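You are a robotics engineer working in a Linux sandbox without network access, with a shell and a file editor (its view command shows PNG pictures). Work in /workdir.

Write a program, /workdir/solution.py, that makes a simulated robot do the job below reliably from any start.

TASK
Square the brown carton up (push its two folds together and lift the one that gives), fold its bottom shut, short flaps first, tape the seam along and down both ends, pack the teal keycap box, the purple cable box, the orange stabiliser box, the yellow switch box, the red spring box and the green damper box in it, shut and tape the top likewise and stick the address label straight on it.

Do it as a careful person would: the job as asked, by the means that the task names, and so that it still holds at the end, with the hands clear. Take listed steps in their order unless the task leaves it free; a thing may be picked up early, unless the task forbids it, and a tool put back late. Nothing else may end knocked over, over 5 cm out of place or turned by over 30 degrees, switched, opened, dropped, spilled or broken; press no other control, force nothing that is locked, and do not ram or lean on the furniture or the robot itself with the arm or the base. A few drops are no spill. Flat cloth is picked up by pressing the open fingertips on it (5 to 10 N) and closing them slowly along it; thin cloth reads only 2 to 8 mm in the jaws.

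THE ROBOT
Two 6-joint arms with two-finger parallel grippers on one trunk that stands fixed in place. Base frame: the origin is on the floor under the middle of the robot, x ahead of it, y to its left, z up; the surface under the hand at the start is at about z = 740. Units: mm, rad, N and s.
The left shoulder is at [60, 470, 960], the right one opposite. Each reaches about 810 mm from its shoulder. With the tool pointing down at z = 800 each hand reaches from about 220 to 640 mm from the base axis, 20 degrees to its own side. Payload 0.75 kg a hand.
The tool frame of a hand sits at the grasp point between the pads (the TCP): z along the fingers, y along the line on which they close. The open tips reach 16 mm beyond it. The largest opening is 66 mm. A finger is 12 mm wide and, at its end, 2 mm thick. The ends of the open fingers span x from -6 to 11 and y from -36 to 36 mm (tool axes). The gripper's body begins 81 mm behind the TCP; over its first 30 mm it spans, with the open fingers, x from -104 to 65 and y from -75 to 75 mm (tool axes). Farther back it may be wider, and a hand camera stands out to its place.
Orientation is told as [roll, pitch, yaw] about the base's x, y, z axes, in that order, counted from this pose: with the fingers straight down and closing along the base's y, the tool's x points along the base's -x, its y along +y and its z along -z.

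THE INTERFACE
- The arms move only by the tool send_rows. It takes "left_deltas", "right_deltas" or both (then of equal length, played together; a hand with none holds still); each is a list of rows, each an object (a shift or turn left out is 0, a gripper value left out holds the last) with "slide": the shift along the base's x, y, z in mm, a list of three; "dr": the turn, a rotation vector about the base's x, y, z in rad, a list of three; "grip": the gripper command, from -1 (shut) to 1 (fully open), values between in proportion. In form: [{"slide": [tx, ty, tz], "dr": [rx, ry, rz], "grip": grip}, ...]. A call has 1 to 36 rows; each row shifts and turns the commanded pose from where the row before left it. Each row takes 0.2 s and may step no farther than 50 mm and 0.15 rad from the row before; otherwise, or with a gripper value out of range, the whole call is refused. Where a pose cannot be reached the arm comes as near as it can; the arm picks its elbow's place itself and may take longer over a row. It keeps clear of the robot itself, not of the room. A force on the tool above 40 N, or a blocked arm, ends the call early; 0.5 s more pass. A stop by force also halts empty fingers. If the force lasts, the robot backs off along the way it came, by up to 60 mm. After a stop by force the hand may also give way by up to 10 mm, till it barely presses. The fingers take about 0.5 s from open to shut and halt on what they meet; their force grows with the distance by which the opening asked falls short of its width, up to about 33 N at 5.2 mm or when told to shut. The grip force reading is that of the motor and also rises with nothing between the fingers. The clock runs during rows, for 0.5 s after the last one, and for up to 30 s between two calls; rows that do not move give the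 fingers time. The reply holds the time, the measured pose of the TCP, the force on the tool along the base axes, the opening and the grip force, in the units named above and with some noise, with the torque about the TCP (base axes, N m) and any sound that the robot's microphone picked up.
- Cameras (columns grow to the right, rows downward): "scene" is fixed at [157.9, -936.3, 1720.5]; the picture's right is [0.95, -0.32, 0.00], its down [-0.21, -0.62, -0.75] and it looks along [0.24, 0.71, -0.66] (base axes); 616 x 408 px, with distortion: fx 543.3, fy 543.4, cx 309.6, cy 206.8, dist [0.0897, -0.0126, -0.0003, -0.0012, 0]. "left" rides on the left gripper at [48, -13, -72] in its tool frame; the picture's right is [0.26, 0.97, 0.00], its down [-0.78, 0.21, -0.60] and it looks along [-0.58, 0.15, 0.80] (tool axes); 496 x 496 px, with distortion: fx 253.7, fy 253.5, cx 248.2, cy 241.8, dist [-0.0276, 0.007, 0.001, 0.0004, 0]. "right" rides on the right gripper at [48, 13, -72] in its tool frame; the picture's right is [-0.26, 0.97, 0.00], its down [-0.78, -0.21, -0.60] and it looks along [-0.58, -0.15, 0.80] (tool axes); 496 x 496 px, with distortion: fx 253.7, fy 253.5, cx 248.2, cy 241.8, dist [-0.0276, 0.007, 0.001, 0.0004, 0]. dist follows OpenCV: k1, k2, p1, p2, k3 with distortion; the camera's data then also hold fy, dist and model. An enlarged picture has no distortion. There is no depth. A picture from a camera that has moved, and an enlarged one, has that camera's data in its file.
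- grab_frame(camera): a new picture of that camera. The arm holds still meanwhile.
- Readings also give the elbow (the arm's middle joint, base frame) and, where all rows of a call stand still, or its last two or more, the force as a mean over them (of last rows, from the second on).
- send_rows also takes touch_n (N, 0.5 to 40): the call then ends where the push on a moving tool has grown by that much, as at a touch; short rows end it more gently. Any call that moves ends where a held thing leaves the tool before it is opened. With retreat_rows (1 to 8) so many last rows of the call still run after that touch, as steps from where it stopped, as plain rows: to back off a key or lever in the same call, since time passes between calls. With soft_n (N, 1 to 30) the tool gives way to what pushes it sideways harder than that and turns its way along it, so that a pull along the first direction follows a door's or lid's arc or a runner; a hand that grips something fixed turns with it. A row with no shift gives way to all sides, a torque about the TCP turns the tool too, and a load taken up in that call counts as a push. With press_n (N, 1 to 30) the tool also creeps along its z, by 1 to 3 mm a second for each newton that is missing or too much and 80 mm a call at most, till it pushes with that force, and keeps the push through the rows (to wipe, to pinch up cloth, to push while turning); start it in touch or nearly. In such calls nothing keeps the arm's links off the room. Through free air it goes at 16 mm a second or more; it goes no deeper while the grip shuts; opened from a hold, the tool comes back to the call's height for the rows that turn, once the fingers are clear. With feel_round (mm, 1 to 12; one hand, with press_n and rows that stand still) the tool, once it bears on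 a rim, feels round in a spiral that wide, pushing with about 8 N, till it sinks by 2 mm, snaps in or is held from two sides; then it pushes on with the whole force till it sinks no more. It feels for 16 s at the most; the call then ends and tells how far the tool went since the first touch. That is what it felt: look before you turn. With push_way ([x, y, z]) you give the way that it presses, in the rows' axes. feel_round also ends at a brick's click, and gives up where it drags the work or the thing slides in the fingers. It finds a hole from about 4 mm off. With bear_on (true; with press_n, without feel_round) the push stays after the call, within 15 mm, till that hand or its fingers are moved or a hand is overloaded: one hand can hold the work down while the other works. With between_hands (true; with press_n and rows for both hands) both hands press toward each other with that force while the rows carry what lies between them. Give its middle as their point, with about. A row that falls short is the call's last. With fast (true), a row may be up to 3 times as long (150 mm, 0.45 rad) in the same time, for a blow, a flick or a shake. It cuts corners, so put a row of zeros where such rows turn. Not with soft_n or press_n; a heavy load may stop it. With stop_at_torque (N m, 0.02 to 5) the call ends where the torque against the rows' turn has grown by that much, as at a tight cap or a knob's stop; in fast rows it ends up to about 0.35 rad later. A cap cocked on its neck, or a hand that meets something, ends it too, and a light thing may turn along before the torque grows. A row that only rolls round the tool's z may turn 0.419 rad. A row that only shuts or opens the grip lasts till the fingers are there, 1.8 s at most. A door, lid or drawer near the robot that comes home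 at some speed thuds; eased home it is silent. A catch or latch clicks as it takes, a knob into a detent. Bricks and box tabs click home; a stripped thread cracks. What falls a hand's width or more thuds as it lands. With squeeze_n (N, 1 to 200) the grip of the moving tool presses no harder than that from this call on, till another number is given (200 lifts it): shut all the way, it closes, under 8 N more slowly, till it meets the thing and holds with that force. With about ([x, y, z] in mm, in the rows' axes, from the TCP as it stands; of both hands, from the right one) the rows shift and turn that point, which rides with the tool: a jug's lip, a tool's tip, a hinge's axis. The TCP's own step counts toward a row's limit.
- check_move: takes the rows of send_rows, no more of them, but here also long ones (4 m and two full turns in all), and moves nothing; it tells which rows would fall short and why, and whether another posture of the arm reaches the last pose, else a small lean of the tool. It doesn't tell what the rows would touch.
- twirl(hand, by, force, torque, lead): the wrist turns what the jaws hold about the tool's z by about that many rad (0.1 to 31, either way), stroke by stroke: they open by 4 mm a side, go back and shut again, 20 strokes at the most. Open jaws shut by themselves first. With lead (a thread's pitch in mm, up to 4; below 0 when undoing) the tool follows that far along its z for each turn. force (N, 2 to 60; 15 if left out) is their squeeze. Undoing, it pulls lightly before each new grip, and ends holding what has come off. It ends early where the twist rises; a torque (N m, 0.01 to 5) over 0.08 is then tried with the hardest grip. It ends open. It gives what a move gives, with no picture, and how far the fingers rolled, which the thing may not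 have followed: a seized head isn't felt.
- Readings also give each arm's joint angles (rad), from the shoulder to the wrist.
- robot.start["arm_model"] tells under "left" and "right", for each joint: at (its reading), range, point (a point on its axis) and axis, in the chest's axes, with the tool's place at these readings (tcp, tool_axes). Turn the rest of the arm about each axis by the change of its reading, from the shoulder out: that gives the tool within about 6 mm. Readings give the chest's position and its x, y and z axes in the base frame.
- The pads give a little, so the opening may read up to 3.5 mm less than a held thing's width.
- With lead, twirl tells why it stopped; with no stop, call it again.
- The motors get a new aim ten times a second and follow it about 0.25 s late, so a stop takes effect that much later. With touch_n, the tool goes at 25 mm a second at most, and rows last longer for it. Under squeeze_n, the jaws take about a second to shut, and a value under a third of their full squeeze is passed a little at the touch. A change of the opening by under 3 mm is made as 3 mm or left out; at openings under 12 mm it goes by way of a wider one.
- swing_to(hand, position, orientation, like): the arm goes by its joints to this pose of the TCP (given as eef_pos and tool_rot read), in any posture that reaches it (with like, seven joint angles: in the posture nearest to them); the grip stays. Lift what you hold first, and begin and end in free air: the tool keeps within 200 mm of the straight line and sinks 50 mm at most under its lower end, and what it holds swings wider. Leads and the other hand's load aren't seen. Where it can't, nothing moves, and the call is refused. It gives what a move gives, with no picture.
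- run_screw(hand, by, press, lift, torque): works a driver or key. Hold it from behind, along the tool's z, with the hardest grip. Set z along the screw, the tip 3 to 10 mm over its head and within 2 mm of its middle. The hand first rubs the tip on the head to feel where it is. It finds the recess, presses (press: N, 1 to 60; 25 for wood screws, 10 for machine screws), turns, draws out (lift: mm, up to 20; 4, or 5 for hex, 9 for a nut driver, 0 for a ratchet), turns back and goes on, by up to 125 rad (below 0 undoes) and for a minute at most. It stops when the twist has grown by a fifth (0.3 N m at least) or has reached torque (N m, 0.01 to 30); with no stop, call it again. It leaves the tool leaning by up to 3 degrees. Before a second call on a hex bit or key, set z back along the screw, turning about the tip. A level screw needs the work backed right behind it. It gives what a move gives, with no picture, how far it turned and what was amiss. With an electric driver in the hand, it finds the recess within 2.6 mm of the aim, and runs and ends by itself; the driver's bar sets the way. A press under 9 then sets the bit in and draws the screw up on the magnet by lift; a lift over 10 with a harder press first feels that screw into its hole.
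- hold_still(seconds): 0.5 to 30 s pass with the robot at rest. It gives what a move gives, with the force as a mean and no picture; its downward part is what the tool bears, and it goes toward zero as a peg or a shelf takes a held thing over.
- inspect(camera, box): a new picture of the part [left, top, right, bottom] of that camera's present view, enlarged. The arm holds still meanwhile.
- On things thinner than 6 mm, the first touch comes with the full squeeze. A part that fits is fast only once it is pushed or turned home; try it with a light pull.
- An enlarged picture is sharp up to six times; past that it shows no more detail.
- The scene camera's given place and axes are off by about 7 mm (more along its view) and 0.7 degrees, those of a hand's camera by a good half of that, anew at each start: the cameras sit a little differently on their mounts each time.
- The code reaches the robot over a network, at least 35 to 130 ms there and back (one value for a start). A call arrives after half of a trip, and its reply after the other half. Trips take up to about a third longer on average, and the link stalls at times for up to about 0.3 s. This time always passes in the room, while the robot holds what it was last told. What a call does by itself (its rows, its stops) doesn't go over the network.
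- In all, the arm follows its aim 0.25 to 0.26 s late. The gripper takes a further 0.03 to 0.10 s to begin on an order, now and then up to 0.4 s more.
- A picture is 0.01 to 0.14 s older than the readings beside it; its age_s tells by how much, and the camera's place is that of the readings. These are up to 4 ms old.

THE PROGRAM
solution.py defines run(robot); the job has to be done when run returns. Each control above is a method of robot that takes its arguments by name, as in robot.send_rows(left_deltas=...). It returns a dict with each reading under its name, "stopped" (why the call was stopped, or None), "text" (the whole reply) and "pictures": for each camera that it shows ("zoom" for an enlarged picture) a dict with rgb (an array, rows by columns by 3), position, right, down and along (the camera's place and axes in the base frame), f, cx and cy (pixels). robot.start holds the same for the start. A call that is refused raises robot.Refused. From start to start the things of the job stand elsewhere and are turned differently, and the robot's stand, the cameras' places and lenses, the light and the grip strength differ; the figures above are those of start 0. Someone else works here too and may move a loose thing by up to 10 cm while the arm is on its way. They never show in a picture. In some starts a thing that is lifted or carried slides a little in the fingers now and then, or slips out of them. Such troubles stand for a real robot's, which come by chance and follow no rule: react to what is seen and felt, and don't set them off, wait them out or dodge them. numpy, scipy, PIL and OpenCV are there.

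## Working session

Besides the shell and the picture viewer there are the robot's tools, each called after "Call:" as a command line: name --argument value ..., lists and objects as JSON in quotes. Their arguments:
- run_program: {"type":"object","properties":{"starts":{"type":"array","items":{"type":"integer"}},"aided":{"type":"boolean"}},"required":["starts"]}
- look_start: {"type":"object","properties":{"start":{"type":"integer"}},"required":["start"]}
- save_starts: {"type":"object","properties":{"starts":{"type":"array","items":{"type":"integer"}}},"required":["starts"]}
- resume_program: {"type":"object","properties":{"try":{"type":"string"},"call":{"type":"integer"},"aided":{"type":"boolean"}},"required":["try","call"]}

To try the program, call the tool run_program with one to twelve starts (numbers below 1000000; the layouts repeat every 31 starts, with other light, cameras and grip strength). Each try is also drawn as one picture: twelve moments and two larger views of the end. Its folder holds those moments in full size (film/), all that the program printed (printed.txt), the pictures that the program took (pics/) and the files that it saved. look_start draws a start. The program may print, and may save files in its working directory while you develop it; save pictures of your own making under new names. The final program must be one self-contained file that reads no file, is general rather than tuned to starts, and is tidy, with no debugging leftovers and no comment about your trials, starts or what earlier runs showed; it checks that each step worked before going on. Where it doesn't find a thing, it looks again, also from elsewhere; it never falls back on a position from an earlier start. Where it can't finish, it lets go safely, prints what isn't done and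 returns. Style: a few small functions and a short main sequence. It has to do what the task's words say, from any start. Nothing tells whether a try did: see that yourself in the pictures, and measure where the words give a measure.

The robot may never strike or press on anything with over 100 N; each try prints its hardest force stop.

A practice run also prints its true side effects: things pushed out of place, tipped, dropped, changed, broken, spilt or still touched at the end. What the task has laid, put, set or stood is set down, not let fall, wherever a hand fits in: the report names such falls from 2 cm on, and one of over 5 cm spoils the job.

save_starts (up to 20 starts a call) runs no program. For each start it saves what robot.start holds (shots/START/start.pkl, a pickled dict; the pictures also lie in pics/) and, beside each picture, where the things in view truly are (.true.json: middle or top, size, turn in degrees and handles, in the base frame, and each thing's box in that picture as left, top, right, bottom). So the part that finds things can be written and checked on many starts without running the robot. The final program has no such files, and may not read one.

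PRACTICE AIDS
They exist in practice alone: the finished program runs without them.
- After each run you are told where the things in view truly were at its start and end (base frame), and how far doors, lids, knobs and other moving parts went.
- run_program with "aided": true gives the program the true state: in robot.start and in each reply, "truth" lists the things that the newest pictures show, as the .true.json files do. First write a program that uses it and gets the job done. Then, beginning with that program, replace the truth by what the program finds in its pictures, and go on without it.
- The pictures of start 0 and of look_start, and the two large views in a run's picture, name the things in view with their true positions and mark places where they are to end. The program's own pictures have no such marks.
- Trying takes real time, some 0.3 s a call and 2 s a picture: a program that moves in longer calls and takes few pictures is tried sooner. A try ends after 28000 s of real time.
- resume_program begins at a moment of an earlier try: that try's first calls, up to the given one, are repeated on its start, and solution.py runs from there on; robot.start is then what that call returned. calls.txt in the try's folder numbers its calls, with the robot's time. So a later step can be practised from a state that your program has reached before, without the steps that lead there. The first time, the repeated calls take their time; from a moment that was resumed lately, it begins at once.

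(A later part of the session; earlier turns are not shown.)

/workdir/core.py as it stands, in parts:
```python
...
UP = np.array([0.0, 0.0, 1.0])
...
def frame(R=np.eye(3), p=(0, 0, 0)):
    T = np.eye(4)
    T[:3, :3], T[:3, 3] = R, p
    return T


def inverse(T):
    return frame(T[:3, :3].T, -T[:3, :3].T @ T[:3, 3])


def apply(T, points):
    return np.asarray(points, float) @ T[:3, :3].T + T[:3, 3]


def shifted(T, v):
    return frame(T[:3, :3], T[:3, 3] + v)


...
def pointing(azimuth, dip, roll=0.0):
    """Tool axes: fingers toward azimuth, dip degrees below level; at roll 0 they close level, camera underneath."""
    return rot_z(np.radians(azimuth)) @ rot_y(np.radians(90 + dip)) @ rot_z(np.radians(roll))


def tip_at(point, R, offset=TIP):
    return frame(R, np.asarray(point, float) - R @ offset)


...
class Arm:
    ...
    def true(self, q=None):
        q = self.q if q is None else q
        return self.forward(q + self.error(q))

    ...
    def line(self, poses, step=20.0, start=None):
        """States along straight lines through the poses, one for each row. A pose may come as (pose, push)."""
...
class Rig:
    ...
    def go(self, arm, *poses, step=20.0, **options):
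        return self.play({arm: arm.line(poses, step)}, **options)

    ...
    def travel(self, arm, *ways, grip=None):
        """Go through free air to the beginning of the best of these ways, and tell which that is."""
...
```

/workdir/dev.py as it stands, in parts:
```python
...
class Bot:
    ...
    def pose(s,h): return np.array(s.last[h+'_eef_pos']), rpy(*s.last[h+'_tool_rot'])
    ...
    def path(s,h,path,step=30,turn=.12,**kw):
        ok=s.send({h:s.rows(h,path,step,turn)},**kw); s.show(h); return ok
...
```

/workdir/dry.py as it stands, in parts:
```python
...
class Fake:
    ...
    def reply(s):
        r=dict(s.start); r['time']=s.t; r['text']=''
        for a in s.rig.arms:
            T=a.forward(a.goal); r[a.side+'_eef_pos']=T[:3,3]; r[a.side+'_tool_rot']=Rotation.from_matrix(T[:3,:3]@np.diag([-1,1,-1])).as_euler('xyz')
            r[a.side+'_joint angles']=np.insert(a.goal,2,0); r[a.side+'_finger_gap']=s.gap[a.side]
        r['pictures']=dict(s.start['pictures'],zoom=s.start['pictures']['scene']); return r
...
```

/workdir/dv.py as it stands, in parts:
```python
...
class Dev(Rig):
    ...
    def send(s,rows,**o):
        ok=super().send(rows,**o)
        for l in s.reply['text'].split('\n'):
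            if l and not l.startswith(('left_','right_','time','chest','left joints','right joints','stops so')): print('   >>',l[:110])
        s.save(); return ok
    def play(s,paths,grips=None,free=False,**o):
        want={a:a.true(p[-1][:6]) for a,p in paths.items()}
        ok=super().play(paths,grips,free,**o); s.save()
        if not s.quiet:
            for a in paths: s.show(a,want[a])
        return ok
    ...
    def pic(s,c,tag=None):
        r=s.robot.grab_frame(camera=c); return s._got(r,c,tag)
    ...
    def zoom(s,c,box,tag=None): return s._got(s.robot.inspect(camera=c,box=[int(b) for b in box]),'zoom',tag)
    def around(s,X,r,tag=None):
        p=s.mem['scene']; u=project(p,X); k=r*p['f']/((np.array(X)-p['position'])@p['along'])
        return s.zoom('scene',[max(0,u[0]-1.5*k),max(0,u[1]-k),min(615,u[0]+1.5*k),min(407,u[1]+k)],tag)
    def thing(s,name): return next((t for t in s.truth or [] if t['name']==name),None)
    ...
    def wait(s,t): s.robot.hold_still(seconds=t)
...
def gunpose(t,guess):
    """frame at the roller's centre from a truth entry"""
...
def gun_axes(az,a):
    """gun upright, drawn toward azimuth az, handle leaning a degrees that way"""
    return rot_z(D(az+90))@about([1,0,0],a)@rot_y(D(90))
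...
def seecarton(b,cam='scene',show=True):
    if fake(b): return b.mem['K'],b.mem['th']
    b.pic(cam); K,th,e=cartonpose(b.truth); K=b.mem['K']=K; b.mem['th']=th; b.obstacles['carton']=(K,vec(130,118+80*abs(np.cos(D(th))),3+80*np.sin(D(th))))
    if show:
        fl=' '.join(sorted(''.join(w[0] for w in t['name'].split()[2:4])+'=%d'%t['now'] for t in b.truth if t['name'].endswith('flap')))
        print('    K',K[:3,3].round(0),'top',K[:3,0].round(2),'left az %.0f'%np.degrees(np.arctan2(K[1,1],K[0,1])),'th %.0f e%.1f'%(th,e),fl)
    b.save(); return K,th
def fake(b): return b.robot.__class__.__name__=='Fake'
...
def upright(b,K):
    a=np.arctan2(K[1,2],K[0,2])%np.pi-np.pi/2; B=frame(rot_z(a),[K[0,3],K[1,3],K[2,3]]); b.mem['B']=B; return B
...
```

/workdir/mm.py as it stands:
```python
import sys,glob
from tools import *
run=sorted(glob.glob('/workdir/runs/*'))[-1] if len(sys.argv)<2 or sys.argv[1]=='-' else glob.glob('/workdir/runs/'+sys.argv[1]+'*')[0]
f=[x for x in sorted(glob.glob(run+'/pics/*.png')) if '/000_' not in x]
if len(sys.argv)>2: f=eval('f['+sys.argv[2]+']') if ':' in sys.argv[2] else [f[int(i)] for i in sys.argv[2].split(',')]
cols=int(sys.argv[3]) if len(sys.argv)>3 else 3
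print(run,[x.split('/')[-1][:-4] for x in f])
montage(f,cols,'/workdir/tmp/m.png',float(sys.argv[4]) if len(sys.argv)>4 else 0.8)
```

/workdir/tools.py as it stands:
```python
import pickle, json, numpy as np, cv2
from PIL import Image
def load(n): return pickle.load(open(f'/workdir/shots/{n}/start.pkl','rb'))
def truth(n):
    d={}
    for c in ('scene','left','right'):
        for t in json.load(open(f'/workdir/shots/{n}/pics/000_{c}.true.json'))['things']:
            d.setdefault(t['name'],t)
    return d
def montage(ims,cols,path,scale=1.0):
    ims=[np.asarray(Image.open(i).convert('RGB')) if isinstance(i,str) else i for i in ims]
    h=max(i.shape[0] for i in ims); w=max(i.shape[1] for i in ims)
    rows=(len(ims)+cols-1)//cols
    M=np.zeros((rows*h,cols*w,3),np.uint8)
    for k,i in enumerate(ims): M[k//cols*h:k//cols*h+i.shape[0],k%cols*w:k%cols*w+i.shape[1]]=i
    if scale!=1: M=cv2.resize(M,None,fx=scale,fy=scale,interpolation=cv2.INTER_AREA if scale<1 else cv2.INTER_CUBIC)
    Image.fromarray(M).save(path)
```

Call:
resume_program --try "056_start0" --call 244 --aided true

```text
start 0: the program ran to its end; ended at 454 s after 14 calls; force stops 0; side effects: post carton is still touched; post carton back is still touched; picture: runs/058_start0/film.png
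truly, at the start (base frame, mm): brown carton middle [476.0, 90.0, 742.0], turned -90.0 degrees; teal keycap box middle [350.0, 297.0, 758.0], turned -171.0 degrees; brown carton inside top [434.0, 90.0, 823.0], turned -90.0 degrees; purple cable box middle [675.0, 276.0, 758.0], turned -111.0 degrees; orange stabiliser box middle [565.0, 276.0, 758.0], turned -35.0 degrees; yellow switch box middle [327.0, 436.0, 758.0], turned 48.0 degrees; red spring box middle [566.0, 486.0, 758.0], turned 163.0 degrees; green damper box middle [657.0, 169.0, 758.0], turned -115.0 degrees; address label middle [561.0, -400.0, 815.0], turned -90.0 degrees; brown carton back bottom flap middle [387.0, -70.0, 751.0], turned to 0.0 degrees (shut 90.0, open 0.0); brown carton front bottom flap middle [387.0, 90.0, 742.0], turned to 0.0 degrees (shut 90.0, open 0.0); brown carton left bottom flap middle [391.0, 125.0, 748.0], turned to 0.0 degrees (shut 90.0, open 0.0); brown carton right bottom flap middle [391.0, -105.0, 745.0], turned to -0.0 degrees (shut 90.0, open 0.0); brown carton back wall middle [476.0, -70.0, 751.0], turned to 178.0 degrees (shut 90.0, open 0.0); brown carton left wall middle [476.0, 125.0, 748.0], turned to 2.0 degrees (shut 90.0, open 0.0); brown carton right wall middle [476.0, -105.0, 745.0], turned to 2.0 degrees (shut 90.0, open 0.0)
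truly, at the end (base frame, mm): brown carton middle [398.0, -91.0, 790.0], turned 172.0 degrees; teal keycap box middle [350.0, 297.0, 758.0], turned -171.0 degrees; purple cable box middle [675.0, 276.0, 758.0], turned -111.0 degrees; orange stabiliser box middle [565.0, 276.0, 758.0], turned -35.0 degrees; yellow switch box middle [327.0, 436.0, 758.0], turned 48.0 degrees; red spring box middle [566.0, 486.0, 758.0], turned 163.0 degrees; green damper box middle [657.0, 169.0, 758.0], turned -115.0 degrees; address label middle [561.0, -400.0, 815.0], turned -90.0 degrees; brown carton back wall middle [423.0, 71.0, 790.0], turned to 89.7 degrees (shut 90.0, open 0.0); brown carton back top flap middle [423.0, 70.0, 879.0], turned to 0.7 degrees (shut 90.0, open 0.0); brown carton front bottom flap middle [404.0, -50.0, 742.0], turned to 89.9 degrees (shut 90.0, open 0.0); brown carton front top flap middle [398.0, -91.0, 879.0], turned to 0.3 degrees (shut 90.0, open 0.0); brown carton back bottom flap middle [417.0, 31.0, 742.0], turned to 90.3 degrees (shut 90.0, open 0.0); brown carton left wall middle [526.0, -27.0, 790.0], turned to 90.3 degrees (shut 90.0, open 0.0); brown carton left top flap middle [526.0, -27.0, 875.0], turned to 0.0 degrees (shut 90.0, open 0.0); brown carton right top flap middle [295.0, 7.0, 875.0], turned to -0.0 degrees (shut 90.0, open 0.0)
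truly, parts that move: brown carton back bottom flap turns from 90 (shut) to 0 (open) degrees: 0 at the start, 0 to 90.3 on the way, 90.3 at the end; brown carton front bottom flap turns from 90 (shut) to 0 (open) degrees: 0 at the start, 0 to 90 on the way, 89.9 at the end; brown carton left bottom flap turns from 90 (shut) to 0 (open) degrees: 0 at the start, 0 to 89.7 on the way, 89.7 at the end; brown carton right bottom flap turns from 90 (shut) to 0 (open) degrees: -0 at the start, -0 to -0 on the way, -0 at the end; brown carton back wall turns from 90 (shut) to 0 (open) degrees: 178 at the start, 89.7 to 178 on the way, 89.7 at the end; brown carton left wall turns from 90 (shut) to 0 (open) degrees: 2 at the start, 2 to 90.3 on the way, 90.3 at the end; brown carton right wall turns from 90 (shut) to 0 (open) degrees: 2 at the start, 2 to 90.3 on the way, 90.3 at the end; brown carton back top flap turns from 90 (shut) to 0 (open) degrees: 0.8 at the start, 0.7 to 0.8 on the way, 0.7 at the end
resumed at 439.5 439.6
    K [414. -10. 964.] top [-0.71  0.2   0.68] left az -16 th 89 e0.6 bb=89 bt=0 fb=90 ft=0 lt=0 rt=0
    l [-10.   9.  81.  -8. -47.  77.] F [  0.  14. -12.]
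    r [-16.  -9. -87. -17.  47. -84.] F [  2. -14.   2.]
    K [416. -11. 967.] top [-0.53  0.16  0.83] left az -15 th 89 e0.6 bb=89 bt=0 fb=89 ft=0 lt=0 rt=0
    l [-13.  10.  82. -11. -46.  78.] F [ -4.  16. -10.]
    r [-14.  -5. -88. -15.  51. -85.] F [  3. -15.   2.]
    K [418. -12. 968.] top [-0.29  0.11  0.95] left az -16 th 89 e0.7 bb=89 bt=0 fb=89 ft=0 lt=0 rt=0
    l [-17.  10.  83. -14. -46.  77.] F [-2. 15. -6.]
    r [-11.  -3. -89. -12.  53. -85.] F [  2. -17.   2.]
    K [420. -13. 970.] top [-0.05  0.06  1.  ] left az -16 th 90 e0.6 bb=89 bt=0 fb=89 ft=0 lt=0 rt=0
    l [-19.  12.  84. -17. -43.  77.] F [-7. 18. -4.]
    r [ -7.  -3. -89.  -9.  53. -84.] F [  2. -18.   2.]
    K [419. -14. 911.] top [-0.07 -0.07  1.  ] left az -16 th 90 e0.6 bb=89 bt=0 fb=89 ft=0 lt=0 rt=0
    l [-17.  14.  83. -15. -42.  77.] F [-10.  19.   3.]
    r [ -5.  -3. -90.  -8.  53. -85.] F [ -1. -22.   2.]
    K [419. -14. 853.] top [-0.05 -0.06  1.  ] left az -15 th 90 e0.7 bb=89 bt=0 fb=89 ft=0 lt=0 rt=0
    l [-17.  14.  83. -16. -42.  79.] F [-12.  21.   4.]
    r [ -5.  -5. -90.  -8.  51. -86.] F [  4. -19.   1.]
    K [410. -10. 790.] top [0. 0. 1.] left az -9 th 90 e0.6 bb=90 bt=0 fb=89 ft=0 lt=0 rt=0
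    l [  1.  39.  81.   0. -17.  82.] F [-7. 16.  4.]
    r [ -4. -18. -88.  -3.  38. -88.] F [ -6. -20.   4.]
```

```bash
cd /workdir; python3 -c "
from tools import *
import glob
a=np.asarray(Image.open(glob.glob('runs/056_start0/pics/*right.png')[0]).convert('RGB'))[20:220,190:420]
f=sorted(glob.glob('runs/057_start0/pics/*zoom.png'))[-5:]
b=np.asarray(Image.open(f[0]).convert('RGB'))[20:220,330:560]
c=np.asarray(Image.open(f[1]).convert('RGB'))[60:260,350:580]
g=lambda x:(255*(x/255.)**.6).astype(np.uint8)
montage([g(a),g(b),g(c)],3,'tmp/m.png',2.2)"
```

```text
(no output)
```

View /workdir/tmp/m.png

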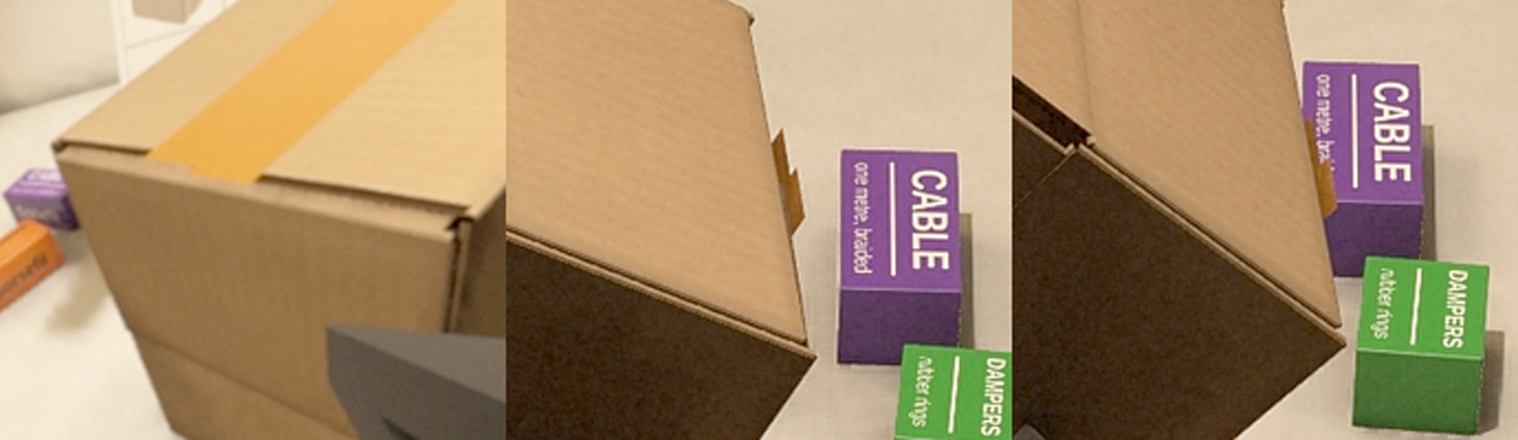

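```bash
cd /workdir; cat > solution.py <<'E'
import sys; sys.path.insert(0,'/workdir')
from dv import *
def run(robot):
    b=Dev(robot,'051'); L,R=b.arms; b.quiet=True
    K,th=seecarton(b); B=upright(b,K); Q=B[:3,:3]; H=b.mem['H']; X=Q[:,0]
    az=np.degrees(np.arctan2(Q[1,0],Q[0,0]))+180
    T=lambda x,z,a: frame(gun_axes(az,a),apply(B,[x,0,z]))@inverse(H)
    def see(r=110,x=70):
        b.around(apply(B,[x,0,30]),r)
        if fake(b): return
        t=b.thing('blue tape gun')
        if t:
            G=gunpose(t,(R.true()@H)[:3,:3]); print('t',b.reply['time'],'roller',apply(inverse(B),G[:3,3]).round(),'read',apply(inverse(B),(R.true()@H)[:3,3]).round(),'goal',apply(inverse(B),(R.true(R.goal)@H)[:3,3]).round(),'lean',np.degrees(np.arcsin(X@G[:3,0])).round(),'F',(Q.T@R.force).round())
            return G
    b.go(R,shifted(R.true(R.goal),[0,-20,120]),free=True)
    R.load=apply(H,[[0,0,0],[-105,113,0],[-105,5,0]])
    b.travel(R,[T(160,95,30),T(160,40,15),T(155,0,5),T(130,0,5),T(115,65,15),T(0,65,15),T(-115,65,45),T(-130,0,50)])
    b.go(R,T(160,40,15),T(155,5,5),free=True)
    G=see()
    if G is not None: H=b.mem['H']=inverse(R.true())@G; R.point=H[:3,3]; print(H[:3,3])
    b.go(R,T(140,0,5),step=5); see()
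    b.send({R:[{}]*3},press_n=5,push_way=list(-X)); see()
    b.wait(1); b.send({R:[{}]}); see()
    b.go(R,T(140,45,10),step=6,press_n=5,push_way=list(-X)); see()
    b.go(R,T(140,75,12),T(120,75,15),step=6); see()
    b.go(R,T(10,75,15),step=8,press_n=5,push_way=list(-UP),bear_on=True); see(130,50)
    b.go(R,T(-5,75,15),step=8,press_n=5,push_way=list(-UP),bear_on=True); see(130,50); seecarton(b)
E
python3 dry.py 2>&1 | tail -30
```

```text
resumed at 303.2 1000000000.0
dry ok 326.6
last unreachable [ 564.  -98. 1113.] [array([ 37.,  27.,  52.,  -3.,  56., -24.]), array([ 37.,  27.,  52., 177., -56., 156.])] [ 40.  25.  55. 170. -54. 159.]
```

Call:
resume_program --try "051_start0" --call 171 --aided true

```text
start 0: the program crashed; ended at 322 s after 14 calls; force stops 0; side effects: post carton back bottom is still touched; post carton front bottom is still touched; post gun is still touched; picture: runs/059_start0/film.png
truly, at the start (base frame, mm): brown carton middle [476.0, 90.0, 742.0], turned -90.0 degrees; teal keycap box middle [350.0, 297.0, 758.0], turned -171.0 degrees; brown carton inside top [434.0, 90.0, 823.0], turned -90.0 degrees; purple cable box middle [675.0, 276.0, 758.0], turned -111.0 degrees; orange stabiliser box middle [565.0, 276.0, 758.0], turned -35.0 degrees; yellow switch box middle [327.0, 436.0, 758.0], turned 48.0 degrees; red spring box middle [566.0, 486.0, 758.0], turned 163.0 degrees; green damper box middle [657.0, 169.0, 758.0], turned -115.0 degrees; address label middle [561.0, -400.0, 815.0], turned -90.0 degrees; brown carton back bottom flap middle [387.0, -70.0, 751.0], turned to 0.0 degrees (shut 90.0, open 0.0); brown carton front bottom flap middle [387.0, 90.0, 742.0], turned to 0.0 degrees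 (shut 90.0, open 0.0); brown carton left bottom flap middle [391.0, 125.0, 748.0], turned to 0.0 degrees (shut 90.0, open 0.0); brown carton right bottom flap middle [391.0, -105.0, 745.0], turned to -0.0 degrees (shut 90.0, open 0.0); brown carton back wall middle [476.0, -70.0, 751.0], turned to 178.0 degrees (shut 90.0, open 0.0); brown carton left wall middle [476.0, 125.0, 748.0], turned to 2.0 degrees (shut 90.0, open 0.0); brown carton right wall middle [476.0, -105.0, 745.0], turned to 2.0 degrees (shut 90.0, open 0.0)
truly, at the end (base frame, mm): brown carton middle [416.0, -115.0, 869.0], turned -29.0 degrees; teal keycap box middle [350.0, 297.0, 758.0], turned -171.0 degrees; brown carton inside top [456.0, -44.0, 911.0], turned -29.0 degrees; purple cable box middle [675.0, 276.0, 758.0], turned -111.0 degrees; orange stabiliser box middle [565.0, 276.0, 758.0], turned -35.0 degrees; yellow switch box middle [327.0, 436.0, 758.0], turned 48.0 degrees; red spring box middle [566.0, 486.0, 758.0], turned 163.0 degrees; green damper box middle [657.0, 169.0, 758.0], turned -115.0 degrees; address label middle [561.0, -400.0, 815.0], turned -90.0 degrees; brown carton left bottom flap middle [391.0, -8.0, 913.0], turned to 90.0 degrees (shut 90.0, open 0.0); blue tape gun middle [584.0, -115.0, 1042.0], turned -39.0 degrees; brown carton front bottom flap middle [436.0, -79.0, 918.0], turned to 88.8 degrees (shut 90.0, open 0.0); brown carton back bottom flap middle [480.0, -10.0, 917.0], turned to 90.3 degrees (shut 90.0, open 0.0); brown carton back wall middle [499.0, 26.0, 869.0], turned to 91.6 degrees (shut 90.0, open 0.0); brown carton left top flap middle [356.0, 12.0, 784.0], turned to 0.0 degrees (shut 90.0, open 0.0); brown carton right bottom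 flap middle [525.0, -81.0, 906.0], turned to 100.7 degrees (shut 90.0, open 0.0)
truly, parts that move: brown carton back bottom flap turns from 90 (shut) to 0 (open) degrees: 0 at the start, 0 to 90.3 on the way, 90.3 at the end; brown carton front bottom flap turns from 90 (shut) to 0 (open) degrees: 0 at the start, 0 to 88.8 on the way, 88.8 at the end; brown carton left bottom flap turns from 90 (shut) to 0 (open) degrees: 0 at the start, 0 to 90 on the way, 90 at the end; brown carton right bottom flap turns from 90 (shut) to 0 (open) degrees: -0 at the start, -0 to 100.7 on the way, 100.7 at the end; brown carton back wall turns from 90 (shut) to 0 (open) degrees: 178 at the start, 91.5 to 178 on the way, 91.6 at the end; brown carton left wall turns from 90 (shut) to 0 (open) degrees: 2 at the start, 2 to 88.5 on the way, 88.4 at the end; brown carton right wall turns from 90 (shut) to 0 (open) degrees: 2 at the start, 2 to 2 on the way, 2 at the end; brown carton front top flap turns from 90 (shut) to 0 (open) degrees: -0.1 at the start, -0.1 to -0.1 on the way, -0.1 at the end
resumed at 303.2 303.4
    K [457. -45. 869.] top [ 0. -0. -1.] left az 151 th 88 e0.6 bb=90 fb=88 lb=90 rb=100
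t 313.2 roller [140.  16.  -2.] read [156.  -0.   6.] goal [156.  -0.   6.] lean 4.0 F [-5. -6. -5.]
[119.71  42.33 155.5 ]
t 315.3 roller [139.   1.   1.] read [139.   1.   1.] goal [140.   0.   0.] lean 4.0 F [ -9. -12. -10.]
t 316.6 roller [133.  -1. -12.] read [131.  -1. -11.] goal [140.   0.   0.] lean 4.0 F [ 8. 11. -0.]
t 319.1 roller [133.  -1. -12.] read [131.  -1. -12.] goal [140.   0.   0.] lean 4.0 F [ 7. 10.  0.]
   >> heard: rip
t 322.0 roller [131.  -4.  23.] read [119.  -7.  22.] goal [140.   0.  45.] lean 14.0 F [15. 19.  2.]
Traceback (most recent call last):
  File "solution.py", line 25, in run
    b.go(R,T(140,75,12),T(120,75,15),step=6); see()
    ~~~~^^^^^^^^^^^^^^^^^^^^^^^^^^^^^^^^^^^^
  File "/workdir/core.py", line 273, in go
    return self.play({arm: arm.line(poses, step)}, **options)
                           ~~~~~~~~^^^^^^^^^^^^^
  File "/workdir/core.py", line 200, in line
    raise Failed(f"the {self.side} arm cannot reach {np.round(T[:3, 3])}")
core.Failed: the right arm cannot reach [ 576. -107. 1145.]
```

```bash
cd /workdir; cat > solution.py <<'E'
import sys; sys.path.insert(0,'/workdir')
from dv import *
def run(robot):
    b=Dev(robot,'051'); L,R=b.arms; b.quiet=True
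    K,th=seecarton(b); B=upright(b,K); Q=B[:3,:3]; H=b.mem['H']; X=Q[:,0]
    az=np.degrees(np.arctan2(Q[1,0],Q[0,0]))+180
    T=lambda x,z,a: frame(gun_axes(az,a),apply(B,[x,0,z]))@inverse(H)
    def see(r=110,x=70):
        b.around(apply(B,[x,0,30]),r)
        if fake(b): return
        t=b.thing('blue tape gun')
        if t:
            G=gunpose(t,(R.true()@H)[:3,:3]); print('t',b.reply['time'],'roller',apply(inverse(B),G[:3,3]).round(),'read',apply(inverse(B),(R.true()@H)[:3,3]).round(),'goal',apply(inverse(B),(R.true(R.goal)@H)[:3,3]).round(),'lean',np.degrees(np.arcsin(X@G[:3,0])).round(),'F',(Q.T@R.force).round())
            return G
    def press(way,n,poses,step,wait=7,**o):
        R.aim=R.told; first=R.line(poses[:1],20); path=first+[first[-1]]*wait+R.line(poses[1:],step,first[-1]); print(len(path))
        b.play({R:path},press_n=n,push_way=list(way),**o)
    b.go(R,shifted(R.true(R.goal),[0,-20,120]),free=True)
    R.load=apply(H,[[0,0,0],[-105,113,0],[-105,5,0]])
    b.travel(R,[T(160,95,30),T(160,40,15),T(155,0,5),T(130,0,5),T(115,65,15),T(0,65,15),T(-115,65,45),T(-130,0,50)])
    b.go(R,T(160,40,15),T(155,5,5),free=True)
    G=see()
    if G is not None: H=b.mem['H']=inverse(R.true())@G; R.point=H[:3,3]; print(H[:3,3])
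    b.go(R,T(138,0,5),step=5)
    press(-X,5,[T(134,0,5),T(134,46,12)],5); see()
    b.go(R,T(134,76,20),T(125,76,20),step=6,free=True); see()
    press(-UP,6,[T(110,68,20),T(-5,68,15)],8,5,bear_on=True); see(130,50)
    S=lambda x,y,z,az,d,r,f=0: (tip_at(apply(B,[x,y,z]),Q@pointing(az,d,r)),-f*UP)
    b.go(L,S(-70,0,75,0,45,180),S(-70,80,85,0,45,180),step=12)
    b.travel(L,[S(-10,100,100,-75,40,0)[0],S(-10,62,51,-75,40,0)[0]],grip=-1)
    b.play({L:L.line([S(-10,65,70,-75,40,0),S(-10,62,51,-75,40,0,3),S(-10,62,51,-75,40,0,14)],10)},{L:-1}); see(150,0)
    press(-UP,6,[T(-5,63,15),T(-108,63,35)],12,1); see(110,-70)
    b.go(R,T(-125,68,42),T(-146,62,48),T(-146,42,50),step=8,free=True); see(110,-70)
    press(X,5,[T(-136,42,50),T(-136,-5,50)],5); see(110,-70)
    press(X,5,[T(-128,-5,50),T(-128,-5,28)],10,2); see(110,-70)
    b.go(R,T(-165,-10,28),T(-175,60,28),step=8,free=True); seecarton(b)
    b.go(L,shifted(L.true(L.goal),[20,50,50]),free=True)
    b.travel(L,[B@tip_at([-170,90,60],pointing(-50,15,180))],grip=1); b.pic('left')
E
python3 dry.py 2>&1 | tail -30
```

```text
resumed at 303.2 1000000000.0
19
19
16
18
11
dry ok 368.1
last unreachable [ 564.  -98. 1113.] [array([ 37.,  27.,  52.,  -3.,  56., -24.]), array([ 37.,  27.,  52., 177., -56., 156.])] [ 40.  25.  55. 170. -54. 159.]
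```

Call:
resume_program --try "051_start0" --call 171 --aided true

```text
start 0: the program ran to its end; ended at 375 s after 30 calls; force stops 0; side effects: post gun is still touched; picture: runs/060_start0/film.png
truly, at the start (base frame, mm): brown carton middle [476.0, 90.0, 742.0], turned -90.0 degrees; teal keycap box middle [350.0, 297.0, 758.0], turned -171.0 degrees; brown carton inside top [434.0, 90.0, 823.0], turned -90.0 degrees; purple cable box middle [675.0, 276.0, 758.0], turned -111.0 degrees; orange stabiliser box middle [565.0, 276.0, 758.0], turned -35.0 degrees; yellow switch box middle [327.0, 436.0, 758.0], turned 48.0 degrees; red spring box middle [566.0, 486.0, 758.0], turned 163.0 degrees; green damper box middle [657.0, 169.0, 758.0], turned -115.0 degrees; address label middle [561.0, -400.0, 815.0], turned -90.0 degrees; brown carton back bottom flap middle [387.0, -70.0, 751.0], turned to 0.0 degrees (shut 90.0, open 0.0); brown carton front bottom flap middle [387.0, 90.0, 742.0], turned to 0.0 degrees (shut 90.0, open 0.0); brown carton left bottom flap middle [391.0, 125.0, 748.0], turned to 0.0 degrees (shut 90.0, open 0.0); brown carton right bottom flap middle [391.0, -105.0, 745.0], turned to -0.0 degrees (shut 90.0, open 0.0); brown carton back wall middle [476.0, -70.0, 751.0], turned to 178.0 degrees (shut 90.0, open 0.0); brown carton left wall middle [476.0, 125.0, 748.0], turned to 2.0 degrees (shut 90.0, open 0.0); brown carton right wall middle [476.0, -105.0, 745.0], turned to 2.0 degrees (shut 90.0, open 0.0)
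truly, at the end (base frame, mm): brown carton middle [414.0, -119.0, 869.0], turned -29.0 degrees; teal keycap box middle [350.0, 297.0, 758.0], turned -171.0 degrees; brown carton inside top [454.0, -47.0, 911.0], turned -29.0 degrees; purple cable box middle [675.0, 276.0, 758.0], turned -111.0 degrees; orange stabiliser box middle [565.0, 276.0, 758.0], turned -35.0 degrees; yellow switch box middle [327.0, 436.0, 758.0], turned 48.0 degrees; red spring box middle [566.0, 486.0, 758.0], turned 163.0 degrees; green damper box middle [657.0, 169.0, 758.0], turned -115.0 degrees; address label middle [561.0, -400.0, 815.0], turned -90.0 degrees; blue tape gun middle [310.0, 29.0, 1065.0], turned -35.0 degrees; brown carton left wall middle [354.0, 9.0, 869.0], turned to 88.4 degrees (shut 90.0, open 0.0); brown carton left bottom flap middle [389.0, -12.0, 911.0], turned to 93.8 degrees (shut 90.0, open 0.0); brown carton back wall middle [498.0, 22.0, 869.0], turned to 91.6 degrees (shut 90.0, open 0.0); brown carton back bottom flap middle [478.0, -13.0, 917.0], turned to 90.6 degrees (shut 90.0, open 0.0); brown carton left top flap middle [354.0, 9.0, 784.0], turned to 0.0 degrees (shut 90.0, open 0.0); brown carton front bottom flap middle [434.0, -83.0, 917.0], turned to 90.4 degrees (shut 90.0, open 0.0)
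truly, parts that move: brown carton back bottom flap turns from 90 (shut) to 0 (open) degrees: 0 at the start, 0 to 90.6 on the way, 90.6 at the end; brown carton front bottom flap turns from 90 (shut) to 0 (open) degrees: 0 at the start, 0 to 90.5 on the way, 90.4 at the end; brown carton left bottom flap turns from 90 (shut) to 0 (open) degrees: 0 at the start, 0 to 94 on the way, 93.8 at the end; brown carton right bottom flap turns from 90 (shut) to 0 (open) degrees: -0 at the start, -0 to 100.7 on the way, 100.6 at the end; brown carton back wall turns from 90 (shut) to 0 (open) degrees: 178 at the start, 91.5 to 178 on the way, 91.6 at the end; brown carton left wall turns from 90 (shut) to 0 (open) degrees: 2 at the start, 2 to 88.5 on the way, 88.4 at the end; brown carton right wall turns from 90 (shut) to 0 (open) degrees: 2 at the start, 2 to 2 on the way, 2 at the end; brown carton left top flap turns from 90 (shut) to 0 (open) degrees: 0 at the start, 0 to 0 on the way, 0 at the end
resumed at 303.2 303.4
    K [457. -45. 869.] top [ 0. -0. -1.] left az 151 th 88 e0.6 bb=90 fb=88 lb=90 rb=100
t 313.2 roller [143.  15.   2.] read [157.  -1.   6.] goal [157.  -1.   6.] lean 4.0 F [-10. -14. -10.]
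[117.05  40.3  152.17]
19
   >> heard: rip
t 320.3 roller [89.  9. 73.] read [86.  9. 73.] goal [134.  -0.  46.] lean 14.0 F [ 8. 17.  2.]
t 323.2 roller [ 80.  11. 102.] read [78. 10. 99.] goal [78. 10. 99.] lean 23.0 F [ 4. 14.  2.]
21
   >> heard: snap, rip
t 328.5 roller [ 2.  2. 62.] read [ 4. -1. 59.] goal [-5.  0. 68.] lean 18.0 F [ 3. 13.  5.]
t 342.2 roller [-0.  2. 62.] read [ 2.  1. 61.] goal [-5.  0. 68.] lean 18.0 F [2. 6. 5.]
17
   >> heard: rip, rip
t 346.7 roller [-89.  10.  61.] read [-96.   9.  51.] goal [-108.   -0.   63.] lean 42.0 F [1. 1. 9.]
   >> heard: rip
t 350.8 roller [-163.    6.   -2.] read [-149.    2.    1.] goal [-149.    2.    1.] lean 47.0 F [ 1. -2. -2.]
20
   >> heard: rip
t 355.9 roller [-49.  22.  61.] read [-53.  17.  41.] goal [-136.    0.   -5.] lean 62.0 F [-6.  9. 12.]
11
   >> heard: rip, rip
t 359.3 roller [-69.   6.  61.] read [-92.  17.  46.] goal [-128.   -0.   -5.] lean 35.0 F [-6.  4. 21.]
   >> heard: rip
    K [452. -55. 869.] top [-0. -0. -1.] left az 151 th 88 e0.6 bb=90 fb=90 lb=94 rb=100
```

```bash
cd /workdir; cp solution.py tmp/tape3.py; python3 mm.py - 3,4,5,6,7,8,9,10,12 3 0.8; tail -3 runs/060_start0/calls.txt | tr '\n' ';'
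```

```text
/workdir/runs/060_start0 ['228_zoom', '230_zoom', '232_zoom', '237_zoom', '239_zoom', '241_zoom', '243_zoom', '246_zoom', '252_left']
199 373.1 s send_rows;200 375.0 s send_rows;201 375.1 s grab_frame;
```

View /workdir/tmp/m.png

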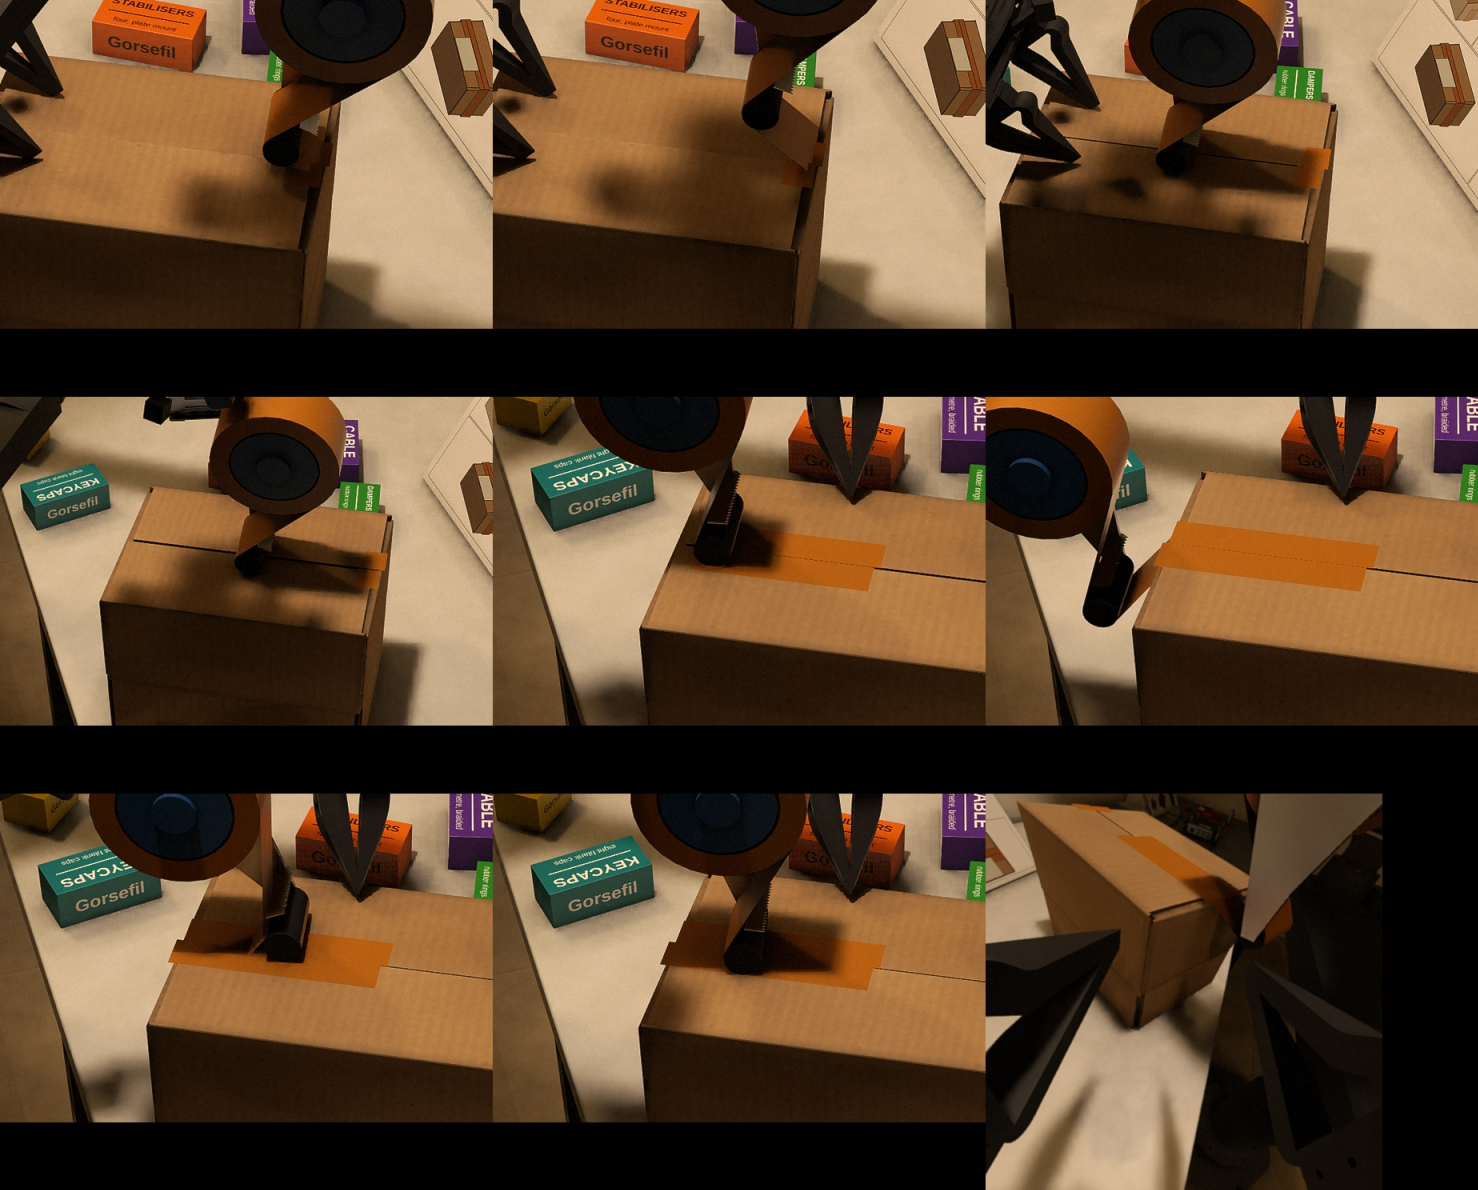

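```bash
cd /workdir; cat > solution.py <<'E'
import sys; sys.path.insert(0,'/workdir')
from dv import *
def run(robot):
    b=Dev(robot,'051'); L,R=b.arms; b.quiet=True
    K,th=seecarton(b); B=upright(b,K); Q=B[:3,:3]; H=b.mem['H']; X=Q[:,0]
    az=np.degrees(np.arctan2(Q[1,0],Q[0,0]))+180
    T=lambda x,z,a: frame(gun_axes(az,a),apply(B,[x,0,z]))@inverse(H)
    def see(r=110,x=70):
        b.around(apply(B,[x,0,30]),r)
        if fake(b): return
        t=b.thing('blue tape gun')
        if t:
            G=gunpose(t,(R.true()@H)[:3,:3]); print('t',b.reply['time'],'roller',apply(inverse(B),G[:3,3]).round(),'read',apply(inverse(B),(R.true()@H)[:3,3]).round(),'goal',apply(inverse(B),(R.true(R.goal)@H)[:3,3]).round(),'lean',np.degrees(np.arcsin(X@G[:3,0])).round(),'F',(Q.T@R.force).round())
            return G
    def feel(pose):
        for d in range(0,44,4):
            b.go(R,pose(d),step=8)
            if 'rip' in b.reply['text'] or fake(b) and d>16: print('d',d); return d+4
    b.go(R,shifted(R.true(R.goal),[0,-20,120]),free=True)
    R.load=apply(H,[[0,0,0],[-105,113,0],[-105,5,0]])
    b.travel(R,[T(160,95,30),T(160,40,15),T(155,0,5),T(130,0,5),T(115,65,15),T(0,65,15),T(-115,65,45),T(-130,0,50)])
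    b.go(R,T(160,40,15),T(155,5,5),free=True)
    G=see()
    if G is not None: H=b.mem['H']=inverse(R.true())@G; R.point=H[:3,3]; print(H[:3,3])
    d=feel(lambda d:T(128-d,0,5)); x=128-d
    b.go(R,T(x,0,5),T(x,45,12),T(x,74,20),step=6); see()
    b.go(R,T(min(x,106),72,20),(T(min(x,106),63,20),-12*UP),step=6); see()
    b.go(R,(T(-5,63,15),-12*UP),step=8); see(130,50)
    S=lambda x,y,z,az,d,r,f=0: (tip_at(apply(B,[x,y,z]),Q@pointing(az,d,r)),-f*UP)
    b.go(L,S(-70,0,75,0,45,180),S(-70,80,85,0,45,180),step=12)
    b.travel(L,[S(-10,100,100,-75,40,0)[0],S(-10,62,51,-75,40,0)[0]],grip=-1)
    b.play({L:L.line([S(-10,65,70,-75,40,0),S(-10,62,51,-75,40,0,3),S(-10,62,51,-75,40,0,18)],10)},{L:-1})
    b.go(R,(T(-105,63,45),-12*UP),step=10); see(110,-70)
    b.go(R,(T(-130,60,52),-6*UP),T(-136,42,55),step=6); see(110,-70)
    d=feel(lambda d:T(-128+d,42,55)); x=-128+d; see(110,-70)
    b.go(R,T(x,42,55),T(x,-10,55),step=6); see(110,-70)
    b.go(R,T(x-6,-10,30),step=8); see(110,-70)
    b.go(R,T(-165,-10,28),T(-175,90,28),step=8,free=True); seecarton(b)
    b.go(L,shifted(L.true(L.goal),[20,50,50]),free=True)
    b.go(R,shifted(R.true(R.goal),[40,-200,30]),free=True)
    b.travel(L,[B@tip_at([-200,60,50],pointing(-25,10,180))],grip=1); b.pic('left')
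    b.travel(L,[B@tip_at([170,110,60],pointing(-100,20,180))],grip=1) if 0 else None
E
python3 dry.py 2>&1 | tail -30
```

```text
resumed at 303.2 1000000000.0
d 20
d 20
Traceback (most recent call last):
  File "/workdir/dry.py", line 38, in <module>
    os.chdir('/workdir/tmp'); runpy.run_path('/workdir/solution.py')['run'](f); print('dry ok',f.t)
                              ~~~~~~~~~~~~~~~~~~~~~~~~~~~~~~~~~~~~~~~~~~~~~^^^
  File "/workdir/solution.py", line 41, in run
    b.travel(L,[B@tip_at([-200,60,50],pointing(-25,10,180))],grip=1); b.pic('left')
    ~~~~~~~~^^^^^^^^^^^^^^^^^^^^^^^^^^^^^^^^^^^^^^^^^^^^^^^^^^^^^^^^
  File "/workdir/core.py", line 308, in travel
    number, q = arm.best(*ways)
                ~~~~~~~~^^^^^^^
  File "/workdir/core.py", line 219, in best
    raise Failed(f"the {self.side} arm cannot reach {np.round(ways[0][-1][:3, 3])}")
core.Failed: the left arm cannot reach [303. 118. 920.]
last unreachable [303. 118. 920.] [array([  56.,   14.,  146., -178.,   60.,   -1.]), array([ 56.,  14., 146.,   2., -60., 179.])] None
```

Call:
resume_program --try "051_start0" --call 171 --aided true

```text
start 0: the program crashed; ended at 366 s after 29 calls; force stops 0; side effects: post gun is still touched; picture: runs/061_start0/film.png
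truly, at the start (base frame, mm): brown carton middle [476.0, 90.0, 742.0], turned -90.0 degrees; teal keycap box middle [350.0, 297.0, 758.0], turned -171.0 degrees; brown carton inside top [434.0, 90.0, 823.0], turned -90.0 degrees; purple cable box middle [675.0, 276.0, 758.0], turned -111.0 degrees; orange stabiliser box middle [565.0, 276.0, 758.0], turned -35.0 degrees; yellow switch box middle [327.0, 436.0, 758.0], turned 48.0 degrees; red spring box middle [566.0, 486.0, 758.0], turned 163.0 degrees; green damper box middle [657.0, 169.0, 758.0], turned -115.0 degrees; address label middle [561.0, -400.0, 815.0], turned -90.0 degrees; brown carton back bottom flap middle [387.0, -70.0, 751.0], turned to 0.0 degrees (shut 90.0, open 0.0); brown carton front bottom flap middle [387.0, 90.0, 742.0], turned to 0.0 degrees (shut 90.0, open 0.0); brown carton left bottom flap middle [391.0, 125.0, 748.0], turned to 0.0 degrees (shut 90.0, open 0.0); brown carton right bottom flap middle [391.0, -105.0, 745.0], turned to -0.0 degrees (shut 90.0, open 0.0); brown carton back wall middle [476.0, -70.0, 751.0], turned to 178.0 degrees (shut 90.0, open 0.0); brown carton left wall middle [476.0, 125.0, 748.0], turned to 2.0 degrees (shut 90.0, open 0.0); brown carton right wall middle [476.0, -105.0, 745.0], turned to 2.0 degrees (shut 90.0, open 0.0)
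truly, at the end (base frame, mm): brown carton middle [425.0, -120.0, 869.0], turned -29.0 degrees; teal keycap box middle [350.0, 297.0, 758.0], turned -171.0 degrees; brown carton inside top [465.0, -48.0, 911.0], turned -29.0 degrees; purple cable box middle [675.0, 276.0, 758.0], turned -111.0 degrees; orange stabiliser box middle [565.0, 276.0, 758.0], turned -35.0 degrees; yellow switch box middle [327.0, 436.0, 758.0], turned 48.0 degrees; red spring box middle [566.0, 486.0, 758.0], turned 163.0 degrees; green damper box middle [657.0, 169.0, 758.0], turned -115.0 degrees; address label middle [561.0, -400.0, 815.0], turned -90.0 degrees; blue tape gun middle [322.0, -143.0, 1143.0], turned -15.0 degrees; brown carton back bottom flap middle [484.0, -3.0, 941.0], turned to 53.3 degrees (shut 90.0, open 0.0); brown carton back wall middle [500.0, 26.0, 869.0], turned to 88.0 degrees (shut 90.0, open 0.0); brown carton left bottom flap middle [396.0, -8.0, 914.0], turned to 88.8 degrees (shut 90.0, open 0.0); brown carton right bottom flap middle [529.0, -86.0, 906.0], turned to 100.6 degrees (shut 90.0, open 0.0); brown carton front bottom flap middle [440.0, -92.0, 942.0], turned to 51.6 degrees (shut 90.0, open 0.0); brown carton left wall middle [360.0, 10.0, 869.0], turned to 92.0 degrees (shut 90.0, open 0.0)
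truly, parts that move: brown carton back bottom flap turns from 90 (shut) to 0 (open) degrees: 0 at the start, 0 to 90.4 on the way, 53.3 at the end; brown carton front bottom flap turns from 90 (shut) to 0 (open) degrees: 0 at the start, 0 to 88.9 on the way, 51.6 at the end; brown carton left bottom flap turns from 90 (shut) to 0 (open) degrees: 0 at the start, 0 to 90.6 on the way, 88.8 at the end; brown carton right bottom flap turns from 90 (shut) to 0 (open) degrees: -0 at the start, -0 to 100.7 on the way, 100.6 at the end; brown carton back wall turns from 90 (shut) to 0 (open) degrees: 178 at the start, 87.7 to 178 on the way, 88 at the end; brown carton left wall turns from 90 (shut) to 0 (open) degrees: 2 at the start, 2 to 92.3 on the way, 92 at the end; brown carton right wall turns from 90 (shut) to 0 (open) degrees: 2 at the start, 2 to 2 on the way, 2 at the end; brown carton left top flap turns from 90 (shut) to 0 (open) degrees: 0 at the start, 0 to 0 on the way, 0 at the end
resumed at 303.2 303.4
    K [457. -45. 869.] top [ 0. -0. -1.] left az 151 th 88 e0.6 bb=90 fb=88 lb=90 rb=100
t 313.2 roller [147. -15.   2.] read [156.  -1.   5.] goal [156.  -1.   5.] lean 4.0 F [-10. -14. -10.]
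[138.95  32.42 133.39]
d 0
t 320.5 roller [133.  43.  86.] read [124.   0.  78.] goal [124.  -0.  74.] lean 22.0 F [ 4. 17.  2.]
t 323.0 roller [111. -27.  62.] read [102.   2.  57.] goal [106.  -0.  63.] lean 21.0 F [0. 5. 9.]
t 326.7 roller [  1. -28.  61.] read [-2. -2. 58.] goal [-5. -0. 63.] lean 16.0 F [2. 6. 1.]
t 345.3 roller [-113.  -30.   60.] read [-114.   -1.   53.] goal [-105.    0.   63.] lean 45.0 F [  5. -11.  -3.]
t 349.0 roller [-141.   47.   55.] read [-136.    1.   44.] goal [-136.    0.   42.] lean 56.0 F [  9. -12.  -4.]
d 0
t 350.3 roller [-133.   48.   58.] read [-129.    4.   45.] goal [-128.    0.   42.] lean 56.0 F [-9. 15. -6.]
t 353.4 roller [-131.   47.    1.] read [-127.    4.   -8.] goal [-124.   -0.  -10.] lean 55.0 F [-3.  1. -1.]
t 356.5 roller [-143.   48.    4.] read [-140.    5.   -3.] goal [-130.    0.  -10.] lean 30.0 F [-10.  14.  -2.]
    K [461. -49. 869.] top [ 0.  0. -1.] left az 151 th 92 e0.6 bb=90 fb=51 lb=89 rb=100
Traceback (most recent call last):
  File "solution.py", line 41, in run
    b.travel(L,[B@tip_at([-200,60,50],pointing(-25,10,180))],grip=1); b.pic('left')
    ~~~~~~~~^^^^^^^^^^^^^^^^^^^^^^^^^^^^^^^^^^^^^^^^^^^^^^^^^^^^^^^^
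  File "/workdir/core.py", line 308, in travel
    number, q = arm.best(*ways)
                ~~~~~~~~^^^^^^^
  File "/workdir/core.py", line 219, in best
    raise Failed(f"the {self.side} arm cannot reach {np.round(ways[0][-1][:3, 3])}")
core.Failed: the left arm cannot reach [303. 118. 920.]
```

```bash
cd /workdir; cp solution.py tmp/tape4.py; python3 mm.py - 3,4,5,6,7,8,9,10,12 3 0.8; tail -3 runs/061_start0/calls.txt | tr '\n' ';'
```

```text
198 361.1 s grab_frame;199 363.0 s send_rows;200 366.2 s send_rows;Traceback (most recent call last):
  File "/workdir/mm.py", line 5, in <module>
    if len(sys.argv)>2: f=eval('f['+sys.argv[2]+']') if ':' in sys.argv[2] else [f[int(i)] for i in sys.argv[2].split(',')]
                                                                                 ~^^^^^^^^
IndexError: list index out of range
```

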